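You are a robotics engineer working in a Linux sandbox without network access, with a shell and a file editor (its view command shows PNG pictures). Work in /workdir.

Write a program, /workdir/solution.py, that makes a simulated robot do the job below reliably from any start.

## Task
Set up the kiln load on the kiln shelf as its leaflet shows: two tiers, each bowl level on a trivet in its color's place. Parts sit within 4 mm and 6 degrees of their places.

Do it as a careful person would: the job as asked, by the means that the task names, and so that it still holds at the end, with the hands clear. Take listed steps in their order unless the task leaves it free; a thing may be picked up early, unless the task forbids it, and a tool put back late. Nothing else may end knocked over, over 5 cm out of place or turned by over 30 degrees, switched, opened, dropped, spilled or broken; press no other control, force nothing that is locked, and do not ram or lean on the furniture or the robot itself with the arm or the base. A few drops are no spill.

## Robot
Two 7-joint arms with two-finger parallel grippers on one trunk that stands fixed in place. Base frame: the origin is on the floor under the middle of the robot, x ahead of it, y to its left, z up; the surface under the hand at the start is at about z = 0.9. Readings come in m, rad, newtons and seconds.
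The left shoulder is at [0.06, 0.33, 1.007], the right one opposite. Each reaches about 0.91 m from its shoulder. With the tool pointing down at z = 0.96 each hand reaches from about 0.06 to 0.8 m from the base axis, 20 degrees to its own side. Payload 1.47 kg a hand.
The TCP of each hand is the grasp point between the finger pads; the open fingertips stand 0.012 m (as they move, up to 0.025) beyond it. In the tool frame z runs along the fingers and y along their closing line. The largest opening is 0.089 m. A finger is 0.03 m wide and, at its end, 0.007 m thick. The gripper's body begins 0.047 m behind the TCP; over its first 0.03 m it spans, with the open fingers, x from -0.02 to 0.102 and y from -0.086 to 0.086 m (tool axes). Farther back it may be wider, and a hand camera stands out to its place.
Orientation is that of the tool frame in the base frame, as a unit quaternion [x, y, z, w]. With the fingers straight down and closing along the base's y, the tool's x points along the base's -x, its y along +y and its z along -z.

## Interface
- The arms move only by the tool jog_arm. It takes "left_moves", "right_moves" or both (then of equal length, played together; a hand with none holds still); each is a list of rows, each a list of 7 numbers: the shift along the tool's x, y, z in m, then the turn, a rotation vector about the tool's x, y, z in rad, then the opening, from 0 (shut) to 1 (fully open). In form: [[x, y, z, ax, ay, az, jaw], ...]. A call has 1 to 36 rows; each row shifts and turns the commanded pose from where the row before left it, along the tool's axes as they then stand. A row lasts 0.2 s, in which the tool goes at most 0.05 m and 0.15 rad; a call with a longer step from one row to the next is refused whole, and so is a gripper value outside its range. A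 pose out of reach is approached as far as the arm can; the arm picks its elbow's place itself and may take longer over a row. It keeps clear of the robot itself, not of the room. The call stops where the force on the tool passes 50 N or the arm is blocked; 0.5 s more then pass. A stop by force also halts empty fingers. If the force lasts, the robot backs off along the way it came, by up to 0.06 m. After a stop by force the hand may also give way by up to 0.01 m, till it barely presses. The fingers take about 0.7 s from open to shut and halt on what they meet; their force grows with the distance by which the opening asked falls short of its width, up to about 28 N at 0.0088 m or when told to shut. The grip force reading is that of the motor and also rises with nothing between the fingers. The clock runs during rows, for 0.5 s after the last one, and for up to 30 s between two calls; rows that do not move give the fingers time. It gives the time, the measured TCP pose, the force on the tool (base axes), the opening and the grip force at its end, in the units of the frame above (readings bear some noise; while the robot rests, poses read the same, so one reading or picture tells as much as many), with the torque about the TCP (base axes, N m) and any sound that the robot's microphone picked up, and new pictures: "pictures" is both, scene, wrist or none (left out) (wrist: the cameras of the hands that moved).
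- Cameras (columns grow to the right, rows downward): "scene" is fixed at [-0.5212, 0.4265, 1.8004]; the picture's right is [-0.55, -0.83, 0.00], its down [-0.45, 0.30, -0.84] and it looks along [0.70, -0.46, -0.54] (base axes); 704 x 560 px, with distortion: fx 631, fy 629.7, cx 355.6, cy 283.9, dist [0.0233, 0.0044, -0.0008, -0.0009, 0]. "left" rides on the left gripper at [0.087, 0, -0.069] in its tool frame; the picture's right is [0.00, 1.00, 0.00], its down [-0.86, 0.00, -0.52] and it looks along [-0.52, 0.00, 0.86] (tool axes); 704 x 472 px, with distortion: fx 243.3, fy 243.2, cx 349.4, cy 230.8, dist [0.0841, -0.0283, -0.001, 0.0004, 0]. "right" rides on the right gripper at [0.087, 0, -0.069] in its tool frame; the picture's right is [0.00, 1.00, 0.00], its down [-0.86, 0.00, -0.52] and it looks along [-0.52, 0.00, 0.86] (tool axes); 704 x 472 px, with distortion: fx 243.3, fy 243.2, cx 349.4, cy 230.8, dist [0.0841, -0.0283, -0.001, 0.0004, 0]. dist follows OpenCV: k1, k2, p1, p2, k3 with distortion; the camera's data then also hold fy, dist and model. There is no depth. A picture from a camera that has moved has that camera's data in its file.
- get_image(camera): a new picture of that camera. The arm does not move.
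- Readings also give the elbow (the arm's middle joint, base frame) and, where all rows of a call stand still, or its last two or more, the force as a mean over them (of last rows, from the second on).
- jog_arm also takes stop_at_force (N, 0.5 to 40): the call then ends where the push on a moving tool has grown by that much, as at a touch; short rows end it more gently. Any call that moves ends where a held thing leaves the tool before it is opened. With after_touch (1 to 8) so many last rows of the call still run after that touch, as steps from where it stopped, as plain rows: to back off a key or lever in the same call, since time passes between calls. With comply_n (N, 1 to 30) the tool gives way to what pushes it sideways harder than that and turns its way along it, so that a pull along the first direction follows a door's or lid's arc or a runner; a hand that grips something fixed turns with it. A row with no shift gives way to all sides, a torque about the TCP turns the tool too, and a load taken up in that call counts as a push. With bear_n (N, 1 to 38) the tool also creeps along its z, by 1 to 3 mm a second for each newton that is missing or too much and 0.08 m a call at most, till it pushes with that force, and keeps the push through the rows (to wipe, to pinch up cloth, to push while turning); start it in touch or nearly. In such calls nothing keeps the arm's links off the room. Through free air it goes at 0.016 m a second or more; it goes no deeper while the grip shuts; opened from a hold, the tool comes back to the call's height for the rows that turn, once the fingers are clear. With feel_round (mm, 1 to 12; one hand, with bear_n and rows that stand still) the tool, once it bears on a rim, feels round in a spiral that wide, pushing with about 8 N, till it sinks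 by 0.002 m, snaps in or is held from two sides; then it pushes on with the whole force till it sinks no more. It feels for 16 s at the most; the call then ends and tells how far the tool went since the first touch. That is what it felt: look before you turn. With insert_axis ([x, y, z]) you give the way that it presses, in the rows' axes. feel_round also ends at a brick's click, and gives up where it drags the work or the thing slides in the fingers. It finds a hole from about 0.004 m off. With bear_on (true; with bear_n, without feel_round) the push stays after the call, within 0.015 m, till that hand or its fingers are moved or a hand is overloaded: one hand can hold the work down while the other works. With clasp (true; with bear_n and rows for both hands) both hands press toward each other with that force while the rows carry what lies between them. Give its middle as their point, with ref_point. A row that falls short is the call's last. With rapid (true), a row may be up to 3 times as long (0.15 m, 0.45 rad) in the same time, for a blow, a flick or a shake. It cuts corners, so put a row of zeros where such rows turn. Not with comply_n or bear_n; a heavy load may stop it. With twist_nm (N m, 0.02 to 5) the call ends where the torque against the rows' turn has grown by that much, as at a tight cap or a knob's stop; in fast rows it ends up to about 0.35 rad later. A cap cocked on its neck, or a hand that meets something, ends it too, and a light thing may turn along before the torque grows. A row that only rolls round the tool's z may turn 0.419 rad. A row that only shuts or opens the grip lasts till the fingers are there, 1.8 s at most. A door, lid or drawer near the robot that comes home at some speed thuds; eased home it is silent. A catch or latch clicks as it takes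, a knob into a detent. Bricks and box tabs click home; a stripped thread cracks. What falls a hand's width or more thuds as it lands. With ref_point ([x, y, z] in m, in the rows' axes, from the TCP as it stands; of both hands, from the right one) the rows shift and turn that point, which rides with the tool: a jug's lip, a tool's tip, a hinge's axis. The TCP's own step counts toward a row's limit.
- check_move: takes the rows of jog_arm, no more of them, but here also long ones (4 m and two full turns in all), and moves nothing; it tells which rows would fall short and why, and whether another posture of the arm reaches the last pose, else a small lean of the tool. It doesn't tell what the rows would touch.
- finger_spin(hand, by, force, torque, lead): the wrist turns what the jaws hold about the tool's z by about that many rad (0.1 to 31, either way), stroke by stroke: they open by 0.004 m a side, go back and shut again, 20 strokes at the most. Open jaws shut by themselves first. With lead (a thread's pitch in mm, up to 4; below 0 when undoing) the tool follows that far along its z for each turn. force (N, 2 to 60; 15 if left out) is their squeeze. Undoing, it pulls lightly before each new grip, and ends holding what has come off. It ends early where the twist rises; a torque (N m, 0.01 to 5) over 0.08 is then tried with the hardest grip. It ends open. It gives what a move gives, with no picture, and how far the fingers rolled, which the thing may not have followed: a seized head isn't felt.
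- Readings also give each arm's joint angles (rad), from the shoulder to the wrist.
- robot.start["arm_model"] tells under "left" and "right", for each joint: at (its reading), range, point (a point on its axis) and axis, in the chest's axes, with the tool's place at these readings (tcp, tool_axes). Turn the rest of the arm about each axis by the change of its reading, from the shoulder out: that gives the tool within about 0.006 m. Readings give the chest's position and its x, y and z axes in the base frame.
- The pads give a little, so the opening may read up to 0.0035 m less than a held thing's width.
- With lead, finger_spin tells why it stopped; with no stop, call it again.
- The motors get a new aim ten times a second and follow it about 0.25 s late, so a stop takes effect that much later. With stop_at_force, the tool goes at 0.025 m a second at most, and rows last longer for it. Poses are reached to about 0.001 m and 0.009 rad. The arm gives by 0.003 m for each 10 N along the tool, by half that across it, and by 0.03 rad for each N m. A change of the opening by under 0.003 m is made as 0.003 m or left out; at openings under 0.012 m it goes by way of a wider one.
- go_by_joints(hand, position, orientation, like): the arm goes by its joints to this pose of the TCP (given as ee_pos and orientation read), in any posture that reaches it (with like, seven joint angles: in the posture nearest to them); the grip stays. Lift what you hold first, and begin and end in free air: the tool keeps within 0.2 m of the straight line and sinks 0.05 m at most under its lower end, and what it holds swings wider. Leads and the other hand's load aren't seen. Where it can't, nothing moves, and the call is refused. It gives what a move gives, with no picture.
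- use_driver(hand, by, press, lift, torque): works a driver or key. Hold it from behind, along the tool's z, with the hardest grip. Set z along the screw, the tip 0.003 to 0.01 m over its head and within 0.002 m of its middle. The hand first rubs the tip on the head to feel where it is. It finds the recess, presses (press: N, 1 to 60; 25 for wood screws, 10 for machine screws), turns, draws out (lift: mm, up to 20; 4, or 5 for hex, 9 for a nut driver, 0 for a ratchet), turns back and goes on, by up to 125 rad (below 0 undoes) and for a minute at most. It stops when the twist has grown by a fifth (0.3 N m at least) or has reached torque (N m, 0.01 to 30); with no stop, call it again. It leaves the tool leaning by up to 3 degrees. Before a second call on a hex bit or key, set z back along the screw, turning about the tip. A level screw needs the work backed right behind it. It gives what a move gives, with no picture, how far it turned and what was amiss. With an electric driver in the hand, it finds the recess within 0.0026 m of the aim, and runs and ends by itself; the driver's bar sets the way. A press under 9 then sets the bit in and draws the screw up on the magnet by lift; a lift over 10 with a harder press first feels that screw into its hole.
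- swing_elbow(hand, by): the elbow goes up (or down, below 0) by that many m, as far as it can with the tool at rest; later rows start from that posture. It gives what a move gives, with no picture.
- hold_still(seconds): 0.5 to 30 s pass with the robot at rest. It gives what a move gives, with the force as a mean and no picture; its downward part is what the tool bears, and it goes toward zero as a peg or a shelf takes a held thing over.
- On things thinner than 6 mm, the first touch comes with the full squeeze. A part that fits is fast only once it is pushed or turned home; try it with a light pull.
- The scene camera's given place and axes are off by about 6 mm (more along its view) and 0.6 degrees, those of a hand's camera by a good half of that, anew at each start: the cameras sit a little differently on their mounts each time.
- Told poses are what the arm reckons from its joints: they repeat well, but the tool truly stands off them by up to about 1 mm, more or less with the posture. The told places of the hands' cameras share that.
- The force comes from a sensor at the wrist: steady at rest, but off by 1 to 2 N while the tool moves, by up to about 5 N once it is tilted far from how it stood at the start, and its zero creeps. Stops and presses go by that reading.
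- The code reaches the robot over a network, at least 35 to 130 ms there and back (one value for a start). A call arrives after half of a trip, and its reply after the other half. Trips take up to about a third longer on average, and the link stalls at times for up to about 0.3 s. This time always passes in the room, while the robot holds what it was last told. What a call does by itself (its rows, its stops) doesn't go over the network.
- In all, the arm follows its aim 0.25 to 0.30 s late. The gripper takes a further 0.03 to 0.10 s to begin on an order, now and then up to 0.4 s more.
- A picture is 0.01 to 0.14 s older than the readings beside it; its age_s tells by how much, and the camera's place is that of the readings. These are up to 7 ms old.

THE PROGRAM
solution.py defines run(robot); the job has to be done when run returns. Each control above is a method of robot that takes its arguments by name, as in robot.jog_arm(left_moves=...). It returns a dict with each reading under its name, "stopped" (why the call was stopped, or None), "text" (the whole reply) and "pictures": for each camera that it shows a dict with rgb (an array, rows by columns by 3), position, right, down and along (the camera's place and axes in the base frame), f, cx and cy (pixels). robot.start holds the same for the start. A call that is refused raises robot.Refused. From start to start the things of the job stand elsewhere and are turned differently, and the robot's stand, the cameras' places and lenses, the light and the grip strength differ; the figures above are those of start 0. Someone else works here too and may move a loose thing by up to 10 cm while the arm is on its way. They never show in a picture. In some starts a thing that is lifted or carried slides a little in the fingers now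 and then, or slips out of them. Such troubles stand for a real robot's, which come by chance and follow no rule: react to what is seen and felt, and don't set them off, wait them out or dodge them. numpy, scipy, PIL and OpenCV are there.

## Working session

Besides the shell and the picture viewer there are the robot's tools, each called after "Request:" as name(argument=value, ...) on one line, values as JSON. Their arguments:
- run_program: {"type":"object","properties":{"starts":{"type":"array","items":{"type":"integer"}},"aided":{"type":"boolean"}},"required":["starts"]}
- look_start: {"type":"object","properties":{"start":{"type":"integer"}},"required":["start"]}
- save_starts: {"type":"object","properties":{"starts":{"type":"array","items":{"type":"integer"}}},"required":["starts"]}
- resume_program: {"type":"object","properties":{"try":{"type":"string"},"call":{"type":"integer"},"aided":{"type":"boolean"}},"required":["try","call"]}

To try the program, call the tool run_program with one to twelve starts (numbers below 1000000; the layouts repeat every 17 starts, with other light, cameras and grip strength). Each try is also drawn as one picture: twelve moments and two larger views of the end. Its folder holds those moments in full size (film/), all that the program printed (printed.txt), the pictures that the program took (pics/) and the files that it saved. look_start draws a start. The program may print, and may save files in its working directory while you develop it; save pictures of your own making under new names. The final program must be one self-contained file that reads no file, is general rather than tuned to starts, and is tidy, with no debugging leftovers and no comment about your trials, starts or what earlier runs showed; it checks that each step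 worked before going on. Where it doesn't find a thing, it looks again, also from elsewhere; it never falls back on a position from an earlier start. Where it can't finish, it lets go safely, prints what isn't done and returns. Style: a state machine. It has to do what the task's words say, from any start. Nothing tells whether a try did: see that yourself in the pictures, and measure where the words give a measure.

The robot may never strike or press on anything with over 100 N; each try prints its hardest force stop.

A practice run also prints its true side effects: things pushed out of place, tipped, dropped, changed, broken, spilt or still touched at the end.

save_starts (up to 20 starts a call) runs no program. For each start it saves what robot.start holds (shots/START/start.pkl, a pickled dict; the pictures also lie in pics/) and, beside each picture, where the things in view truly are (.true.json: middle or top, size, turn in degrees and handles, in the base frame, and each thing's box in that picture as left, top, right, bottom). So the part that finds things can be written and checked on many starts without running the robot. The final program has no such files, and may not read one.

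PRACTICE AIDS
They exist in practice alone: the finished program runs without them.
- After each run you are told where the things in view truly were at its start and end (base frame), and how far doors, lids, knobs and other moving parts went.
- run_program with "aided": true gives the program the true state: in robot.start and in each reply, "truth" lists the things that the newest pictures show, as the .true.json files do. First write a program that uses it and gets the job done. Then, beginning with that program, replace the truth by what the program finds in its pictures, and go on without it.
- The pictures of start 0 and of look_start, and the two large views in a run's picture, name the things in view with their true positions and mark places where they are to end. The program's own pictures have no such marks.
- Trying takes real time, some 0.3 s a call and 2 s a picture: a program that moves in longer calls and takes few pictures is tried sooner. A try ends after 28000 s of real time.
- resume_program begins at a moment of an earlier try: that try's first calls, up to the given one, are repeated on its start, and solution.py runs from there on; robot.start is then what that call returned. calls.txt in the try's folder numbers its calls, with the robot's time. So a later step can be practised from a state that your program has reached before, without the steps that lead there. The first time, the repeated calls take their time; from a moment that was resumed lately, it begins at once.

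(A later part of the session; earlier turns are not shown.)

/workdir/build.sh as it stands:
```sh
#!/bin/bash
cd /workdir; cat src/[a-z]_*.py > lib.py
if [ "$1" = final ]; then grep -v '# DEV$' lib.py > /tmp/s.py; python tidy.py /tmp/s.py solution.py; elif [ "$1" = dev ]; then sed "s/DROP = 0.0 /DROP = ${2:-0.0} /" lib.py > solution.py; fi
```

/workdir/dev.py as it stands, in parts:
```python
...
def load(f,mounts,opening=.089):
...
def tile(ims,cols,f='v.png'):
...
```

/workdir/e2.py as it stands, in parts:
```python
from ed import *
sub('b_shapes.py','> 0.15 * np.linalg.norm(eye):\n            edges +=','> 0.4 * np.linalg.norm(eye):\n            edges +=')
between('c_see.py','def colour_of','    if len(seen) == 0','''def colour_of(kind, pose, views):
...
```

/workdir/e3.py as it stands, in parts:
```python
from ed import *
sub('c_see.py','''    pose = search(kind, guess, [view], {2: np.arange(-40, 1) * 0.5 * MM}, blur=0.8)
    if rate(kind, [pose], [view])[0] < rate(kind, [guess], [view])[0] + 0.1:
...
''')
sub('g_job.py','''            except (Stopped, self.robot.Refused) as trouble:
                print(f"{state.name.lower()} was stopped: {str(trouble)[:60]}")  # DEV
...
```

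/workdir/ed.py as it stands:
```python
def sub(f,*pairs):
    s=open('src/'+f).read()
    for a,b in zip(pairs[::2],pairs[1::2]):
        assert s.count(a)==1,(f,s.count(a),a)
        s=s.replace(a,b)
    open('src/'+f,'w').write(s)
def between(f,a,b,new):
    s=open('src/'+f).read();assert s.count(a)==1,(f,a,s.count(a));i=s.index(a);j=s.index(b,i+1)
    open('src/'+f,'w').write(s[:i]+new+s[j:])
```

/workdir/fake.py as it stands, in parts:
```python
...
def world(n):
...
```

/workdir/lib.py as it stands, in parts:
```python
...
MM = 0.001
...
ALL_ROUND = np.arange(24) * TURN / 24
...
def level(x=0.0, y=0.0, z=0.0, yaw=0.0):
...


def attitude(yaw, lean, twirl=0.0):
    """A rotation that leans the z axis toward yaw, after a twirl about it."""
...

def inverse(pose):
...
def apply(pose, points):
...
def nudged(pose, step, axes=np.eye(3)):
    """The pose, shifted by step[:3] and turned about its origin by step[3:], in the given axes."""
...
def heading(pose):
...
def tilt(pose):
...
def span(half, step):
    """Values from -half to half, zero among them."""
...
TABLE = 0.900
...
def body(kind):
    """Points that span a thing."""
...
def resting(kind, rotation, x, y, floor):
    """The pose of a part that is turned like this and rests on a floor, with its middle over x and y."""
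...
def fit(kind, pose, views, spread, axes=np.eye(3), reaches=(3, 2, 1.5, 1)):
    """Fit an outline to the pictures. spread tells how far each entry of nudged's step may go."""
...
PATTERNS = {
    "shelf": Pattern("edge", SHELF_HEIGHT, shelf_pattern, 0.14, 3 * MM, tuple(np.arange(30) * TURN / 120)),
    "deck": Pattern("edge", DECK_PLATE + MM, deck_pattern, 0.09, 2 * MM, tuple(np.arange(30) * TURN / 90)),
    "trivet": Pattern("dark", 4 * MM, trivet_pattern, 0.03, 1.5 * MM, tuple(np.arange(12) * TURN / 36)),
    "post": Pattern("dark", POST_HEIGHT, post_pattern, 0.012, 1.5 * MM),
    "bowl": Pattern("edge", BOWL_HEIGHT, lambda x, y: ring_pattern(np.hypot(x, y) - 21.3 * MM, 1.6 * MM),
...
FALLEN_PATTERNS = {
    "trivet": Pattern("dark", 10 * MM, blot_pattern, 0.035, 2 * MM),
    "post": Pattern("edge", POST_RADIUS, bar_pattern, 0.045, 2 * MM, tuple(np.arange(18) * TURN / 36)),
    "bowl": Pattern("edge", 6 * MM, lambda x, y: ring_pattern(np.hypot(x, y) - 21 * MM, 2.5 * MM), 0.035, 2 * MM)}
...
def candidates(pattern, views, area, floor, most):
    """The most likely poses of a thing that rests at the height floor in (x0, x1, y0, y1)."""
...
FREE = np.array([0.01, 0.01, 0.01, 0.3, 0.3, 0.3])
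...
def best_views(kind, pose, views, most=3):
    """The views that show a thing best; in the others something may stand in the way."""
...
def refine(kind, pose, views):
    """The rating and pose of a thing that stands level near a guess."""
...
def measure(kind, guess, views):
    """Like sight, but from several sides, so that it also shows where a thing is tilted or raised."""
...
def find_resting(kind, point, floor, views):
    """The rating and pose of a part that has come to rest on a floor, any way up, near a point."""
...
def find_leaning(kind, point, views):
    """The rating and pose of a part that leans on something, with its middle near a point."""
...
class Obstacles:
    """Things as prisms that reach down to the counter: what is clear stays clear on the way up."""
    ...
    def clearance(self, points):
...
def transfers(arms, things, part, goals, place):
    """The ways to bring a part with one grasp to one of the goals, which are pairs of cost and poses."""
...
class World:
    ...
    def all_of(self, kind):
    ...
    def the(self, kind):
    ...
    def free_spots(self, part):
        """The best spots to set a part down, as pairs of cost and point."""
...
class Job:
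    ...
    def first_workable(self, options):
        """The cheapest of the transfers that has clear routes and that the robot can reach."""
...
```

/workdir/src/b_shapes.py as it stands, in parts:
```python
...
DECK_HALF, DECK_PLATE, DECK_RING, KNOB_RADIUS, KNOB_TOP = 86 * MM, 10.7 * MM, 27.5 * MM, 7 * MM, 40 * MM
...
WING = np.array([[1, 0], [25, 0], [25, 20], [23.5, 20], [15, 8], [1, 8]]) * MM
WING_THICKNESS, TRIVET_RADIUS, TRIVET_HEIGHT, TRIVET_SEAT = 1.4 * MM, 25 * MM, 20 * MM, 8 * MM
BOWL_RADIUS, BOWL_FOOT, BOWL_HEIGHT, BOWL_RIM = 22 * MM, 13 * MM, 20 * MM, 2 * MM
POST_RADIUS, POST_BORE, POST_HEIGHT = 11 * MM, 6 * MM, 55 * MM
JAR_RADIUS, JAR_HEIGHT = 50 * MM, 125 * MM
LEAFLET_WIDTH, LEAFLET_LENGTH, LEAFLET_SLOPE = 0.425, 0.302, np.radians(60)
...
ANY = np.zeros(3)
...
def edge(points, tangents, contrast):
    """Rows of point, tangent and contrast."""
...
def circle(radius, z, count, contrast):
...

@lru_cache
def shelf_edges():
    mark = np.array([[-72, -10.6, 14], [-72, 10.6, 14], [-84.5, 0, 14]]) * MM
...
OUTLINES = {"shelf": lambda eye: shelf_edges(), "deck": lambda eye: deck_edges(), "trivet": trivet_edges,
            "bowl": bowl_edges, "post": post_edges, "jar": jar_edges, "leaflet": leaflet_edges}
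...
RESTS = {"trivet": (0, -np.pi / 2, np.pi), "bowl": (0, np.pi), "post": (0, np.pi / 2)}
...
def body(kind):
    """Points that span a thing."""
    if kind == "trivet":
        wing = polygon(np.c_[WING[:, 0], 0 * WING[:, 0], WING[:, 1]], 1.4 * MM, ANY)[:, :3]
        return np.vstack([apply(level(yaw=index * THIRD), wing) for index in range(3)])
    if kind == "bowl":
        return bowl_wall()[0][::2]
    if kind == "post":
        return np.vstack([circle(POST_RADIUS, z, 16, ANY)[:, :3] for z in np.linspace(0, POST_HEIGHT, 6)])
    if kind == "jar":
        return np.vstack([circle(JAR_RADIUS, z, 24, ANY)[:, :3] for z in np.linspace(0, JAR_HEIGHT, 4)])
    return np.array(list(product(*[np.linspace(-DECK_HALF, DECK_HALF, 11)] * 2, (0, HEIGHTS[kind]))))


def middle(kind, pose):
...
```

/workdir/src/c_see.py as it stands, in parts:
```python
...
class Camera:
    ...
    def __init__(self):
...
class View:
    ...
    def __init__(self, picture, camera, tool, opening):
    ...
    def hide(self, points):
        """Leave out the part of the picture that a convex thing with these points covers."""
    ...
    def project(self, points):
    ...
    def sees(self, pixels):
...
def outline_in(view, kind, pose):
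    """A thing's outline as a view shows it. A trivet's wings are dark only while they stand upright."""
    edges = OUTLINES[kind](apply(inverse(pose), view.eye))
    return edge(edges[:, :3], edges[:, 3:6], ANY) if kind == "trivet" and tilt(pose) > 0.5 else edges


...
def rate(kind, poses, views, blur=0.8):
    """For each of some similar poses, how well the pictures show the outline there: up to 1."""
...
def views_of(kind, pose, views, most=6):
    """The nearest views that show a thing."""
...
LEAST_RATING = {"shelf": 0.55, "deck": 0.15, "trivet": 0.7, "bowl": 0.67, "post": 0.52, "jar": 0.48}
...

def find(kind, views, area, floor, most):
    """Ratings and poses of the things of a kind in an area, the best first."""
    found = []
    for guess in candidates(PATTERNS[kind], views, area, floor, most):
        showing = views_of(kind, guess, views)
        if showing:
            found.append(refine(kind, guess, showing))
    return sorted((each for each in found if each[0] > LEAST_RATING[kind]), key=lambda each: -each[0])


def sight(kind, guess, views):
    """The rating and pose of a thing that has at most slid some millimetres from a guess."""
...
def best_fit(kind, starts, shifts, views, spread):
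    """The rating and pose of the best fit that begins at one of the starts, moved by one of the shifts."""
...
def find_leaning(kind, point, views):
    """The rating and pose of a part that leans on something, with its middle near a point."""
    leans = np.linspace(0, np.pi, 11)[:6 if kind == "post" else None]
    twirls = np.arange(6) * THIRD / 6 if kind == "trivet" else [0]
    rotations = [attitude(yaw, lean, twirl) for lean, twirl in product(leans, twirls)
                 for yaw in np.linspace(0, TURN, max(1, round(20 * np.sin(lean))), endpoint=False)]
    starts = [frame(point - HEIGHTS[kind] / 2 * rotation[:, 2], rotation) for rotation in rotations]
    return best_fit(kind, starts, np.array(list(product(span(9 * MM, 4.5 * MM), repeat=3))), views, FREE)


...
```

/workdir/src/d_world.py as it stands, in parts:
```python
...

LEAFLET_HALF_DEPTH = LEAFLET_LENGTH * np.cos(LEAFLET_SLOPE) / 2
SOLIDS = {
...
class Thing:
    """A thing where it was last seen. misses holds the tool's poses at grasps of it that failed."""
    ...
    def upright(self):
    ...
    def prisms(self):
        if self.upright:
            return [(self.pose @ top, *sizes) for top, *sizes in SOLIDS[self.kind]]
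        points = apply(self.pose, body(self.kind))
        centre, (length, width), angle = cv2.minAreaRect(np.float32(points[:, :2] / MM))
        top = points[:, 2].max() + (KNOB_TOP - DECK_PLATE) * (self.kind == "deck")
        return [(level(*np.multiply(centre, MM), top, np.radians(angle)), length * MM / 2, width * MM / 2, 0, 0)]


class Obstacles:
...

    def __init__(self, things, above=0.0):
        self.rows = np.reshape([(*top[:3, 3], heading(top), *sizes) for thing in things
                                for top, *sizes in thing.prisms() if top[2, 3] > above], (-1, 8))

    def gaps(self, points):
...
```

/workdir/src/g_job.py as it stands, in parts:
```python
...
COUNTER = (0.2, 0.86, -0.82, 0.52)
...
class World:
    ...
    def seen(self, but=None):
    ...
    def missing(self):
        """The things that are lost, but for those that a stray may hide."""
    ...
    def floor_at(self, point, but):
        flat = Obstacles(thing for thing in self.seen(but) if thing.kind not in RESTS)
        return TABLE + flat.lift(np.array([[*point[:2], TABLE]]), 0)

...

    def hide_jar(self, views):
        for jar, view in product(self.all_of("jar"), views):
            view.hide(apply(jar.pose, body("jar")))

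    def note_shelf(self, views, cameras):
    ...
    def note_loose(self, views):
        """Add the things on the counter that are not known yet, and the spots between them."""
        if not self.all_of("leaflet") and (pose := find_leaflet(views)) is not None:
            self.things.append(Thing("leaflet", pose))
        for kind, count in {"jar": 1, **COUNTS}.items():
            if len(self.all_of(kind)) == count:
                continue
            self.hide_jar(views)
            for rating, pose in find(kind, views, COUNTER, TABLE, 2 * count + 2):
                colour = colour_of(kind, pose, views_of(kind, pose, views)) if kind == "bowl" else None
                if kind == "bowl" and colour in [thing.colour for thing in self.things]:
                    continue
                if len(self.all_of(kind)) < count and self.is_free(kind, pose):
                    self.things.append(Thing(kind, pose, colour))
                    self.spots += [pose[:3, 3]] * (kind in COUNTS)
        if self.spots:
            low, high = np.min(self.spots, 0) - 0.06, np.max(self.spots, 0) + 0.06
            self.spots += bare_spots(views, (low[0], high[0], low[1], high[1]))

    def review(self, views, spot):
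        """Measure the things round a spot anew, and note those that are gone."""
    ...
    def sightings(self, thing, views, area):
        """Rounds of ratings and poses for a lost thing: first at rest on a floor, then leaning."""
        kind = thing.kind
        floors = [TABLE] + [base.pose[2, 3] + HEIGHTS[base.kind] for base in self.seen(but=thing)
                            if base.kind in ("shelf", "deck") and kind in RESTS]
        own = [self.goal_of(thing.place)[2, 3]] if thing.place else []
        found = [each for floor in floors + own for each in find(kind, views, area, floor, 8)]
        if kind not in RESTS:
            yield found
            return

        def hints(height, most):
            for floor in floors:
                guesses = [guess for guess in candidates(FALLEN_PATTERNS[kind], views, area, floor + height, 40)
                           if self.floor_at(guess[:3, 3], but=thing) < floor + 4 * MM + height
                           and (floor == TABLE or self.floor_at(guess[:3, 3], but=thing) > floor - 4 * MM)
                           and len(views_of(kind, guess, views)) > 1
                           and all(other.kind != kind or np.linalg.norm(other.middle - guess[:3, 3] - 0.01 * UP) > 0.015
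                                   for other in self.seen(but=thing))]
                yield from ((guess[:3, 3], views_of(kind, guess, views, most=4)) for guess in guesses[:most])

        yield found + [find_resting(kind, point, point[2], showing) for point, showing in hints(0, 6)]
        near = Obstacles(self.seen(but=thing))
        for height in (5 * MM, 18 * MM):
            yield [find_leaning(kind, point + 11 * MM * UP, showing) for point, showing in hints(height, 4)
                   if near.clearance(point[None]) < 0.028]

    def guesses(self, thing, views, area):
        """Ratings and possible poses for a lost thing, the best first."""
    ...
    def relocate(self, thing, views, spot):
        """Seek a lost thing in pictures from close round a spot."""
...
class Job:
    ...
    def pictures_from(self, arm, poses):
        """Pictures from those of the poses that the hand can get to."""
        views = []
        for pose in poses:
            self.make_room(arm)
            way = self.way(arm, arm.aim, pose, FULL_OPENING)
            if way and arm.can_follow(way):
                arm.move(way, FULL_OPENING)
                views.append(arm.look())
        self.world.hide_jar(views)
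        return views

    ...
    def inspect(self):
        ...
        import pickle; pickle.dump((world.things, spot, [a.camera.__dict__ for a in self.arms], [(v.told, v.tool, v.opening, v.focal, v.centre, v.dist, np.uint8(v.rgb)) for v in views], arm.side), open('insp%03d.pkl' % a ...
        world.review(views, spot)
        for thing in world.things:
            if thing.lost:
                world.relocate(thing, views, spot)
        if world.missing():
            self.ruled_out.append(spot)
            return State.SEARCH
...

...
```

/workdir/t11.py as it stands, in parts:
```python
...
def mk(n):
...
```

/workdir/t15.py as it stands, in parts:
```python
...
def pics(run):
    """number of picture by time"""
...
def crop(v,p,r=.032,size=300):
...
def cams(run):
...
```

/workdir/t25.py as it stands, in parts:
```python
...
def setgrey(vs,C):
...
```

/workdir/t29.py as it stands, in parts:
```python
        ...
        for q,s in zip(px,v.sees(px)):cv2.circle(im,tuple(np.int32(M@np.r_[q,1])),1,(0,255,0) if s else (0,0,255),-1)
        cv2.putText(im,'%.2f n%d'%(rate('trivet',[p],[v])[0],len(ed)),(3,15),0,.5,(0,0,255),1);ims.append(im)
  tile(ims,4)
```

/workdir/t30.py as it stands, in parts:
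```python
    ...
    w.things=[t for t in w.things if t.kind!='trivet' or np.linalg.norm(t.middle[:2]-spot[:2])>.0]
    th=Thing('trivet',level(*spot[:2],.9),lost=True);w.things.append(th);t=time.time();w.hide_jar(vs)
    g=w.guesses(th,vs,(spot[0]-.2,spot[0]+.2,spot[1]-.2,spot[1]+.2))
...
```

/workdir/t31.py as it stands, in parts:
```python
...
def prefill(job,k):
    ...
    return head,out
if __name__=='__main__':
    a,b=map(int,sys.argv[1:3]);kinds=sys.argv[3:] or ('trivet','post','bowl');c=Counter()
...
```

View /workdir/runs/018_start14/film.png

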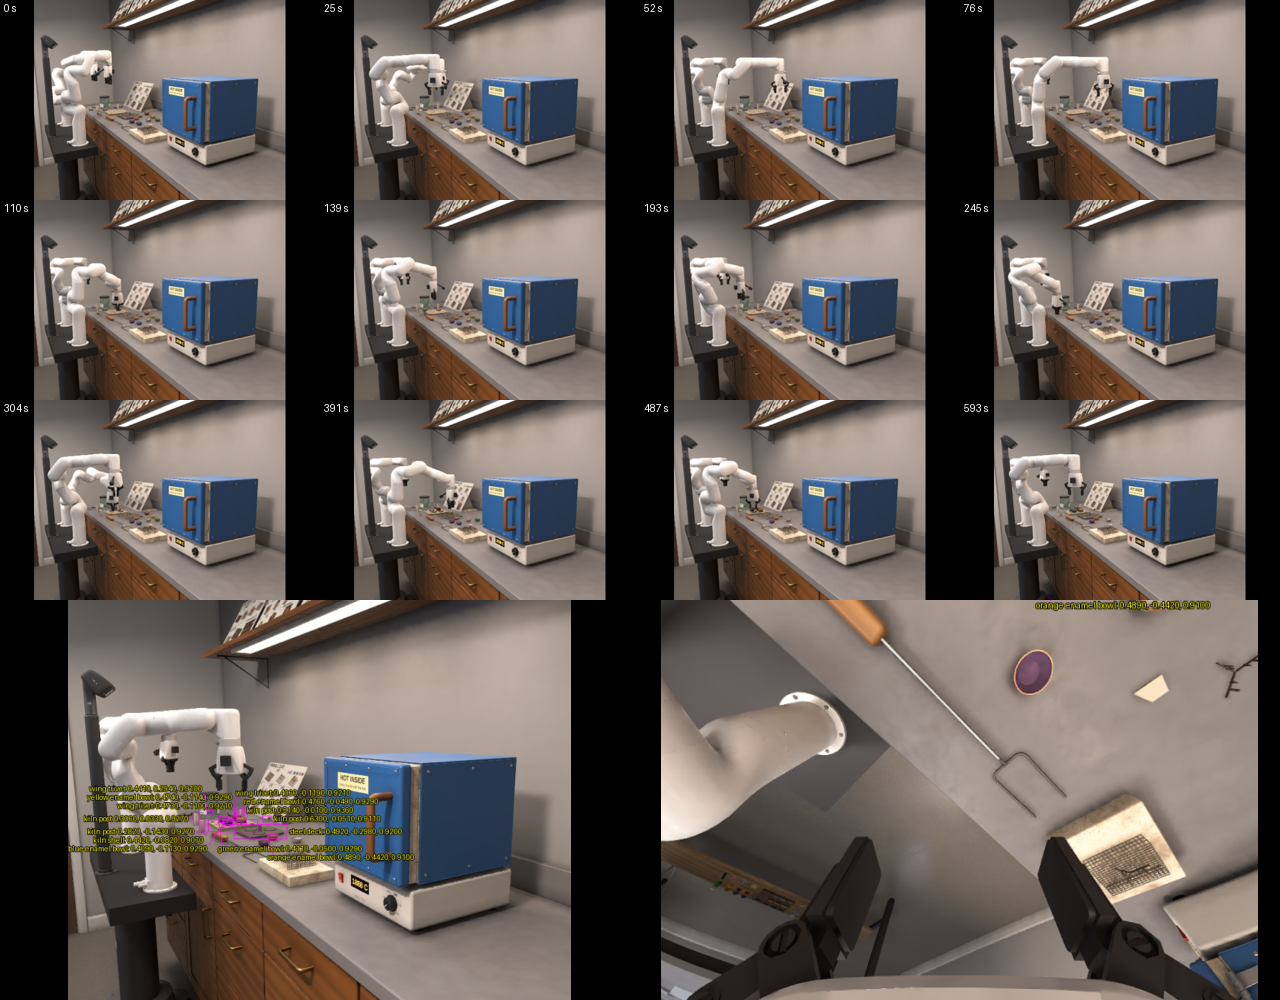

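```bash
cd /workdir && cat > t33.py <<'E'
from t31 import *
job=mk(14);prefill(job,9);w=job.world
print([(t.kind,np.round(t.pose[:3,3],3).tolist(),round(np.degrees(heading(t.pose)))) for t in w.things if t.kind in('leaflet','jar')])
p=[t for t in w.all_of('post') if t.place is None][0]
for yaw in range(0,180,20):
    p.pose=resting('post',attitude(np.radians(yaw),np.pi/2),.63,-.051,TABLE)
    t=time.time();goals=[(c,[resting('post',attitude(y,np.pi/2),*s[:2],TABLE) for y in ALL_ROUND]) for c,s in w.free_spots(p)]
    T=list(transfers(job.arms,w.things,p,goals,None));print(yaw,len(T),round(min([x.cost for x in T]+[99]),1),job.first_workable(T) is not None,'gap %.3f'%Obstacles([w.the('leaflet')]).clearance(apply(p.pose,body('post'))),'%.1fs'%(time.time()-t))
E
python t33.py; cat > t34.py <<'E'
from t15 import *
run=sys.argv[1];lo,hi=map(float,sys.argv[2:4]);p=np.array(list(map(float,sys.argv[4:7])));r=float(sys.argv[7]) if len(sys.argv)>7 else .06
P=pics(run);C=cams(run);vs=[load(f,C) for t,f in P if lo<t<hi]
tile([crop(v,p,r,380)[0] for v in vs],4)
E
python t34.py 018_start14 565 583 .63 -.051 .911
```

```text
[('leaflet', [0.638, 0.019, 0.905], 2), ('jar', [0.42, 0.2, 0.9], 0)]
0 64 3.6 True gap 0.000 6.3s
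20 25 4.5 True gap 0.000 3.5s
40 9 8.5 True gap 0.000 1.9s
60 0 99 False gap 0.000 0.8s
80 0 99 False gap 0.000 0.8s
100 0 99 False gap 0.000 0.8s
120 0 99 False gap 0.000 1.0s
140 6 8.6 True gap 0.000 1.5s
160 21 4.4 True gap 0.000 2.5s
```

View /workdir/v.png

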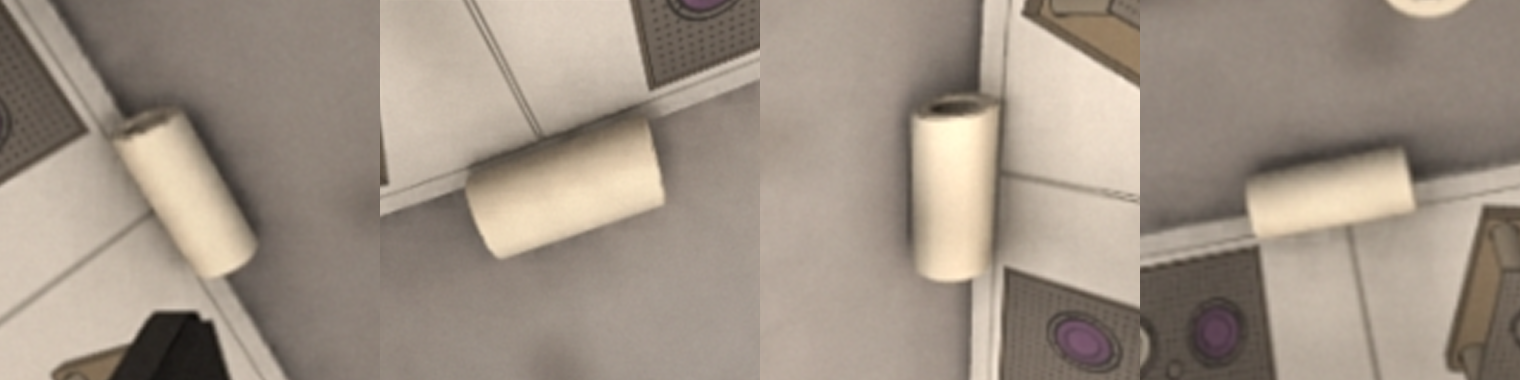

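```bash
cd /workdir && sed -n '/722 STOP/,/837 SEARCH/p' runs/018_start13/log.txt | cut -c1-200; sed -n '/862 INSP/,/884 INSP/p' runs/018_start13/log.txt | cut -c1-200;  python t34.py 018_start13 725 747 .431 -.106 .977 .05; cp v.png v1.png; python t34.py 018_start8 347 363 .387 .05 .929 .05; python -c "
import cv2,numpy as np;cv2.imwrite('v.png',np.vstack([cv2.imread('v1.png'),cv2.imread('v.png')]))"
```

```text
  722 STOP carry: forced drop
  722   recover [ 0.435 -0.127  1.029] 0.0359
  746 INSPECT [ 0.417 -0.136  0.91 ] right 4
  746   truth [('trivet', [0.431, -0.106, 0.977], 8), ('trivet', [0.396, -0.06, 0.921], 0), ('trivet', [0.387, -0.126, 0.921], 0), ('trivet', [0.453, -0.135, 0.921], 0)]
     free deck [0.72 0.73] [0.1 -0.1 0.2|0.1 0.1 -0.0]
   review deck  0.72 [0.5 0.0 0.4|0.0 -0.0 -0.0] off [0.3 0.2 0.3|0.0 -0.0 -0.1] 
     hyp trivet 0.51 [ 0.359 -0.258  0.91 ] tilt 180 True
     hyp trivet 0.51 [ 0.382 -0.056  0.91 ] tilt 180 False
     hyp trivet 0.50 [ 0.405 -0.102  0.91 ] tilt 180 True
     hyp trivet 0.57 [ 0.384 -0.059  0.91 ] tilt 171 False
     hyp trivet 0.57 [0.526 0.075 0.922] tilt 45 True
  837 SEARCH
  862 INSPECT [ 0.433 -0.101  0.976] right 4
  862   truth [('trivet', [0.431, -0.106, 0.977], 8), ('trivet', [0.396, -0.06, 0.921], 0), ('trivet', [0.387, -0.126, 0.921], 0), ('trivet', [0.453, -0.135, 0.921], 0), ('trivet', [0.461, -0.068, 0.9
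     free deck [0.7  0.71] [0.2 -0.1 -0.1|0.0 0.3 -0.0]
   review deck  0.70 [-0.0 -0.0 0.1|0.0 0.0 -0.0] off [0.3 0.2 0.4|0.0 0.0 -0.1] 
     hyp trivet 0.81 [0.528 0.094 0.91 ] tilt 0 False
     hyp trivet 0.53 [ 0.363 -0.264  0.91 ] tilt 180 True
     hyp trivet 0.82 [0.528 0.093 0.912] tilt 1 False
  884 INSPECT [ 0.359 -0.275  0.913] right 4
```

View /workdir/v.png

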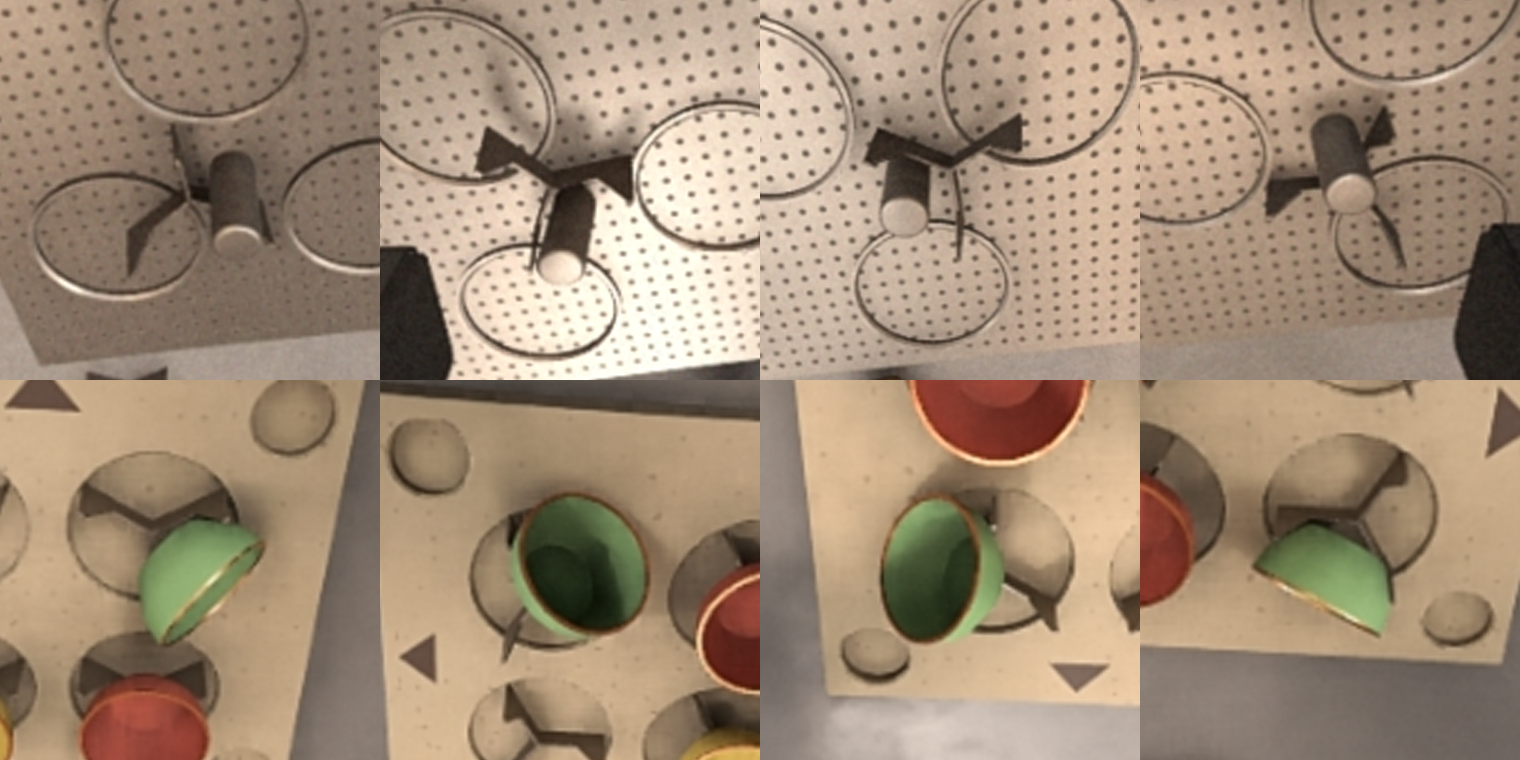

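```bash
cd /workdir && python - <<'E'
from ed import *
sub('c_see.py','''    """A thing's outline as a view shows it. A trivet's wings are dark only while they stand upright."""
    edges = OUTLINES[kind](apply(inverse(pose), view.eye))
    return edge(edges[:, :3], edges[:, 3:6], ANY) if kind == "trivet" and tilt(pose) > 0.5 else edges
''','''    """A thing's outline as a view shows it. A trivet's wings look dark only while they stand on edge."""
    edges = OUTLINES[kind](apply(inverse(pose), view.eye))
    lit = kind == "trivet" and np.sin(tilt(pose)) > 0.5
    return edge(edges[:, :3], edges[:, 3:6], ANY) if lit else edges
''')
sub('b_shapes.py','''    if kind == "jar":
        return np.vstack([circle(JAR_RADIUS, z, 24, ANY)[:, :3] for z in np.linspace(0, JAR_HEIGHT, 4)])
''','''    if kind == "jar":
        return cylinder(JAR_RADIUS, 0, JAR_HEIGHT)
''','''        return np.vstack([circle(POST_RADIUS, z, 16, ANY)[:, :3] for z in np.linspace(0, POST_HEIGHT, 6)])
''','''        return cylinder(POST_RADIUS, 0, POST_HEIGHT)
''','''@lru_cache
def body(kind):''','''def cylinder(radius, low, high):
    return np.vstack([circle(radius, z, 16, ANY)[:, :3] for z in np.linspace(low, high, 6)])


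@lru_cache
def body(kind):''',
'WING_THICKNESS, TRIVET_RADIUS, TRIVET_HEIGHT, TRIVET_SEAT = 1.4 * MM, 25 * MM, 20 * MM, 8 * MM','WING_THICKNESS, TRIVET_HEIGHT, TRIVET_SEAT = 1.4 * MM, 20 * MM, 8 * MM')
sub('d_world.py','''        points = apply(self.pose, body(self.kind))
        centre, (length, width), angle = cv2.minAreaRect(np.float32(points[:, :2] / MM))
        top = points[:, 2].max() + (KNOB_TOP - DECK_PLATE) * (self.kind == "deck")
        return [(level(*np.multiply(centre, MM), top, np.radians(angle)), length * MM / 2, width * MM / 2, 0, 0)]
''','''        pieces = np.split(body(self.kind), 3 if self.kind == "trivet" else 1) + [KNOB] * (self.kind == "deck")
        return [prism_round(apply(self.pose, piece)) for piece in pieces]
''','''LEAFLET_HALF_DEPTH = LEAFLET_LENGTH''','''def prism_round(points):
    centre, (length, width), angle = cv2.minAreaRect(np.float32(points[:, :2] / MM))
    top = level(*np.multiply(centre, MM), points[:, 2].max(), np.radians(angle))
    return top, length * MM / 2, width * MM / 2, 0, 0


KNOB = cylinder(KNOB_RADIUS, DECK_PLATE, KNOB_TOP)
LEAFLET_HALF_DEPTH = LEAFLET_LENGTH''',
'''    def __init__(self, things, above=0.0):
        self.rows = np.reshape([(*top[:3, 3], heading(top), *sizes) for thing in things
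                                for top, *sizes in thing.prisms() if top[2, 3] > above], (-1, 8))
''','''    def __init__(self, things, above=0.0, broader=0.0):
        self.rows = np.reshape([(*top[:3, 3], heading(top), *sizes) for thing in things
                                for top, *sizes in thing.prisms()
                                if top[2, 3] > above and sum(sizes[:3]) > broader], (-1, 8))
''')
sub('g_job.py','''        flat = Obstacles(thing for thing in self.seen(but) if thing.kind not in RESTS)
''','''        flat = Obstacles((thing for thing in self.seen(but) if thing.kind not in RESTS), broader=0.03)
''','''    def hide_jar(self, views):
        for jar, view in product(self.all_of("jar"), views):
            view.hide(apply(jar.pose, body("jar")))
''','''    def mask(self, views):
        """Leave out of the pictures what the jar and the deck's knob cover."""
        screens = {"jar": body("jar"), "deck": KNOB}
        for thing, view in product(self.seen(), views):
            if thing.kind in screens:
                view.hide(apply(thing.pose, screens[thing.kind]))
''','self.hide_jar(views)\n            for rating','self.mask(views)\n            for rating','self.world.hide_jar(views)','self.world.mask(views)',
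'''        world.review(views, spot)
        for thing in world.things:
            if thing.lost:
                world.relocate(thing, views, spot)
''','''        sought = world.missing()
        world.review(views, spot)
        for thing in dict.fromkeys(sought + world.things):
            if thing in world.missing():
                world.relocate(thing, views, spot)
''')
E
./build.sh; sed -i 's/hide_jar/mask/' t27.py t30.py; cat > t35.py <<'E'
from t25 import *
from t31 import mk,prefill
def case(run,lo,hi):
    P=pics(run);C=cams(run);setgrey([load(f,C) for t,f in P if t<78][:21],C);return [load(f,C) for t,f in P if lo<t<hi]
def go(run,lo,hi,k,kind,colour=None,ims=[]):
    vs=case(run,lo,hi);spot=np.mean([v.eye for v in vs],0);n=int(run.split('start')[1])
    job=mk(n);w=job.world
    if n==13:w.things.append(Thing('trivet',level(.3,.5,.9)))
    prefill(job,k)
    th=Thing(kind,level(*spot[:2],.9),colour,lost=True);w.things=[t for t in w.things if colour is None or t.colour!=colour]+[th]
    if k>12:w.the('deck').pose=sight('deck',w.the('deck').pose,vs)[1]
    w.mask(vs);t=time.time();g=w.guesses(th,vs,(spot[0]-.2,spot[0]+.2,spot[1]-.2,spot[1]+.2))
    print(run,'%.1fs'%(time.time()-t),[(round(float(r),2),np.round(middle(kind,p),3).tolist(),round(np.degrees(tilt(p)))) for r,p in g[:4]])
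    w.relocate(th,vs,spot);print(th.lost,np.round(th.middle,4),np.degrees(tilt(th.pose)));p=th.pose
    for v in vs:
        im,M=crop(v,th.middle,.035,360);ed=outline_in(v,kind,p)
        if len(ed):
          px=v.project(apply(p,ed[:,:3]))
          for q,s in zip(px,v.sees(px)):cv2.circle(im,tuple(np.int32(M@np.r_[q,1])),2,(255,0,0) if s else (0,0,255),-1)
        cv2.putText(im,'%.2f n%d'%(rate(kind,[p],[v])[0],len(ed)),(3,15),0,.5,(0,0,255),1);ims.append(im)
    return ims,job,th
if __name__=='__main__':
    go('018_start13',725,747,13,'trivet');go('018_start13',845,863,13,'trivet')
    tile(go('018_start8',347,363,6,'bowl','green')[0],4)
E
python t35.py
```

```text
018_start13 11.1s [(0.5, [0.414, -0.097, 0.924], 149)]
True [ 0.4172 -0.1354  0.91  ] 0.0
018_start13 3.9s [(0.81, [0.528, 0.094, 0.91], 0), (0.81, [0.528, 0.094, 0.91], 0)]
False [0.5281 0.0937 0.9101] 0.0
018_start8 12.9s [(0.74, [0.383, 0.046, 0.932], 72), (0.72, [0.384, 0.047, 0.931], 69), (0.7, [0.382, 0.048, 0.931], 67)]
False [0.3837 0.0464 0.9319] 71.59362529266734
```

View /workdir/v.png

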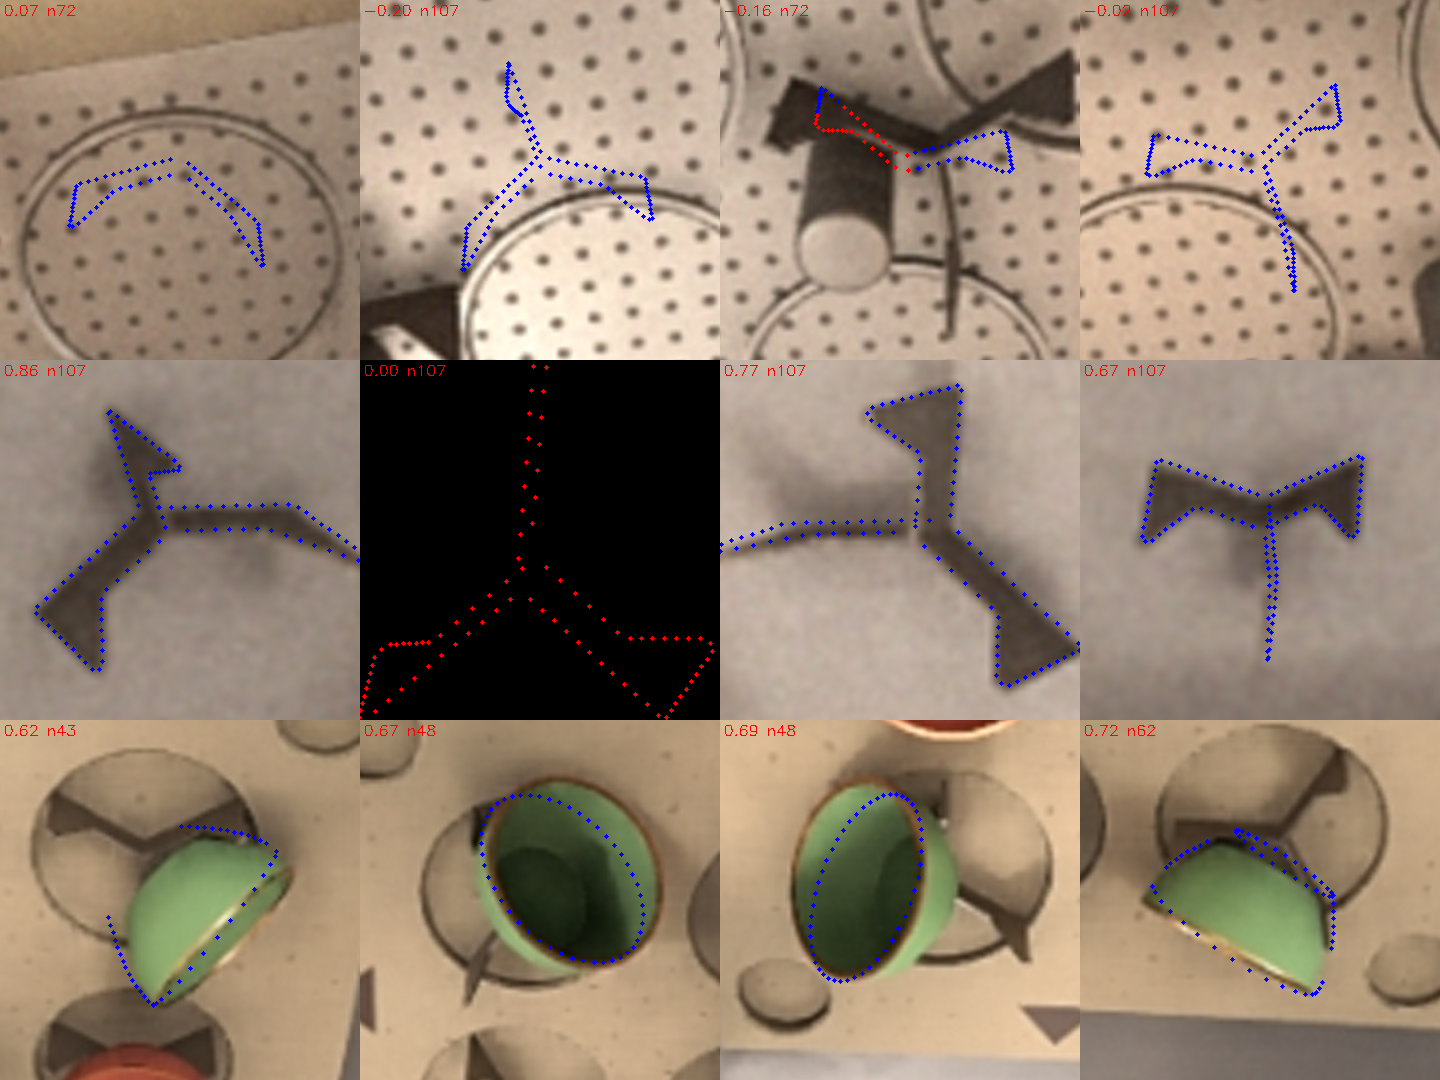

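```bash
cd /workdir && cat > t36.py <<'E'
from t35 import *
def hop(kind,pose,views,rounds=4,n=12):
    rng=np.random.default_rng(0);best=(rate(kind,[pose],best_views(kind,pose,views))[0],pose)
    for i in range(rounds):
        for j in range(n):
            p=fit(kind,nudged(best[1],rng.normal(0,[.003]*3+[.15]*3)),views,FREE,reaches=(6,4,3,2,1.5,1));r=rate(kind,[p],best_views(kind,p,views))[0]
            if r>best[0]:best=(r,p)
        print(i,round(best[0],2),np.round(middle(kind,best[1]),4),np.degrees(tilt(best[1])).round())
    return best
ims,job,th=go('018_start8',347,363,6,'bowl','green');vs=case('018_start8',347,363)
t=time.time();hop('bowl',th.pose,vs);print(time.time()-t)
ims,job,th=go('018_start13',725,747,13,'trivet');vs=case('018_start13',725,747);w=job.world;w.mask(vs)
d=w.the('deck').pose;fl=d[2,3]+DECK_PLATE;print(fl,d[:3,3]);area=(.3,.55,-.25,0)
for pat in (PATTERNS['trivet'],FALLEN_PATTERNS['trivet']):
    print([np.round(g[:2,3],3).tolist() for g in candidates(pat,vs,area,fl,8)])
g=candidates(PATTERNS['trivet'],vs,area,fl,8)
for x in g[:3]:print(refine('trivet',x,vs)[0],measure('trivet',x,vs)[0])
r,p=find_resting('trivet',np.array([.433,-.101]),fl,vs);print(r,middle('trivet',p),tilt(p));hop('trivet',p,vs)
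r,p=find_leaning('trivet',np.array([.433,-.101,fl+.016]),vs);print(r,middle('trivet',p),tilt(p))
E
python t36.py
```

```text
018_start8 13.4s [(0.74, [0.383, 0.046, 0.932], 72), (0.72, [0.384, 0.047, 0.931], 69), (0.7, [0.382, 0.048, 0.931], 67)]
False [0.3837 0.0464 0.9319] 71.59362529266734
0 0.87 [0.386  0.0493 0.9314] 55.0
1 0.88 [0.387  0.0497 0.9297] 57.0
2 0.88 [0.387  0.0497 0.9297] 57.0
3 0.88 [0.387  0.0497 0.9297] 57.0
1.9962470531463623
018_start13 12.9s [(0.5, [0.414, -0.097, 0.924], 149)]
True [ 0.4172 -0.1354  0.91  ] 0.0
0.9659830936650966 [ 0.419  -0.1008  0.9553]
[[0.434, -0.098], [0.429, -0.119], [0.413, -0.086], [0.357, -0.061], [0.357, -0.086], [0.399, -0.173], [0.386, -0.154], [0.426, -0.173]]
[[0.443, -0.105], [0.315, -0.121], [0.391, -0.041], [0.409, -0.233], [0.489, -0.061], [0.549, -0.249], [0.341, -0.201], [0.525, -0.001]]
0.6541696182383042 0.9004590655219158
0.25806245603432404 0.24799874571509012
0.17645150203685422 0.3037969775098592
0.6260976664261707 [ 0.4315 -0.1032  0.9785] 1.570796326841556
0 0.64 [ 0.4297 -0.1013  0.9752] 100.0
1 0.66 [ 0.4276 -0.0977  0.9694] 106.0
2 0.66 [ 0.4283 -0.0969  0.9694] 105.0
3 0.67 [ 0.4258 -0.0954  0.9636] 117.0
0.9045182615174733 [ 0.4324 -0.1002  0.9781] 0.1381720257621295
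```

```bash
cd /workdir && python - <<'E'
from ed import *
sub('c_see.py','''    return best_fit(kind, starts, np.array(list(product(span(9 * MM, 4.5 * MM), repeat=3))), views, FREE)
''','''    shifts = np.array(list(product(span(9 * MM, 4.5 * MM), repeat=3)))
    best = best_fit(kind, starts, shifts, views, FREE)
    for _ in range(4):
        starts = [nudged(best[1], side * turn) for turn in 0.25 * np.eye(6)[3:] for side in (1, -1)]
        best = max(best, best_fit(kind, starts, shifts / 2, views, FREE), key=lambda each: each[0])
    return best
''','''def find(kind, views, area, floor, most):
    """Ratings and poses of the things of a kind in an area, the best first."""''','''def find(kind, views, area, floor, most, least):
    """The poses of the things of a kind in an area that get the least rating, the best first."""''',
'''    return sorted((each for each in found if each[0] > LEAST_RATING[kind]), key=lambda each: -each[0])''',
'''    return [pose for rating, pose in sorted(found, key=lambda each: -each[0]) if rating > least]''')
sub('g_job.py','for rating, pose in find(kind, views, COUNTER, TABLE, 2 * count + 2):','for pose in find(kind, views, COUNTER, TABLE, 2 * count + 2, LEAST_RATING[kind]):',
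'''        found = [each for floor in floors + own for each in find(kind, views, area, floor, 8)]
''','''        found = [measure(kind, pose, showing) for floor in floors + own
                 for pose in find(kind, views, area, floor, 8, 0.7 * LEAST_RATING[kind])
                 if (showing := views_of(kind, pose, views))]
''')
E
./build.sh; python t35.py; python t30.py; python t27.py
```

```text
018_start13 4.4s [(0.88, [0.432, -0.1, 0.979], 8)]
False [ 0.4323 -0.1003  0.9786] 8.196579816010704
018_start13 4.0s [(0.85, [0.432, -0.101, 0.979], 10), (0.81, [0.528, 0.094, 0.91], 0), (0.81, [0.528, 0.094, 0.91], 0)]
False [ 0.4322 -0.1005  0.9786] 10.01835633240728
018_start8 15.3s [(0.84, [0.387, 0.05, 0.929], 56), (0.64, [0.388, 0.056, 0.924], 5), (0.63, [0.388, 0.054, 0.921], 0), (0.6, [0.382, 0.046, 0.921], 0)]
False [0.3871 0.0497 0.9291] 56.021869382625184
017_start7 4.3s [(np.float64(0.75), [0.397, -0.215, 0.913], 90)]
False [ 0.3968 -0.215   0.9126] 90.00000000054861
017_start7 4.6s [(np.float64(0.74), [0.397, -0.215, 0.913], 90), (np.float64(0.55), [0.307, -0.274, 0.912], 90), (np.float64(0.52), [0.414, -0.366, 0.913], 90), (np.float64(0.51), [0.302, -0.239, 0.912], 90), (np.float64(0.51), [0.539, -0.297, 0.912], 90)]
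False [ 0.3969 -0.2149  0.9126] 89.9999999934907
017_start11 5.0s [(np.float64(0.94), [0.486, -0.228, 0.921], 0), (np.float64(0.89), [0.486, -0.225, 0.924], 0), (np.float64(0.87), [0.485, -0.161, 0.921], 0), (np.float64(0.83), [0.485, -0.16, 0.924], 0), (np.float64(0.8), [0.464, -0.073, 0.913], 90), (np.float64(0.64), [0.486, -0.227, 0.91], 180)]
False [ 0.4863 -0.2282  0.9206] 0.0
015_start2 2.2s [(np.float64(0.77), [0.393, -0.317, 0.911], 90), (np.float64(0.55), [0.514, -0.32, 0.911], 90), (np.float64(0.53), [0.304, -0.33, 0.911], 90)]
015_start2 2.6s [(np.float64(0.76), [0.393, -0.316, 0.911], 90), (np.float64(0.55), [0.515, -0.32, 0.911], 90)]
015_start2 3.3s [(np.float64(0.83), [0.594, -0.126, 0.936], 1), (np.float64(0.82), [0.594, -0.126, 0.936], 0), (np.float64(0.81), [0.594, -0.126, 0.938], 0), (np.float64(0.8), [0.66, -0.075, 0.927], 0), (np.float64(0.75), [0.432, 0.048, 0.927], 0)]
015_start2 2.2s [(np.float64(0.76), [0.393, -0.316, 0.911], 90)]
012_start0 3.2s [(np.float64(0.77), [0.605, -0.048, 0.911], 90), (np.float64(0.48), [0.422, -0.086, 0.929], 9)]
012_start4 3.4s [(np.float64(0.87), [0.488, -0.169, 0.938], 0), (np.float64(0.86), [0.488, -0.169, 0.937], 0), (np.float64(0.85), [0.487, -0.024, 0.936], 1), (np.float64(0.84), [0.488, -0.025, 0.938], 0), (np.float64(0.81), [0.568, -0.097, 0.911], 90), (np.float64(0.78), [0.345, -0.025, 0.938], 0)]
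```

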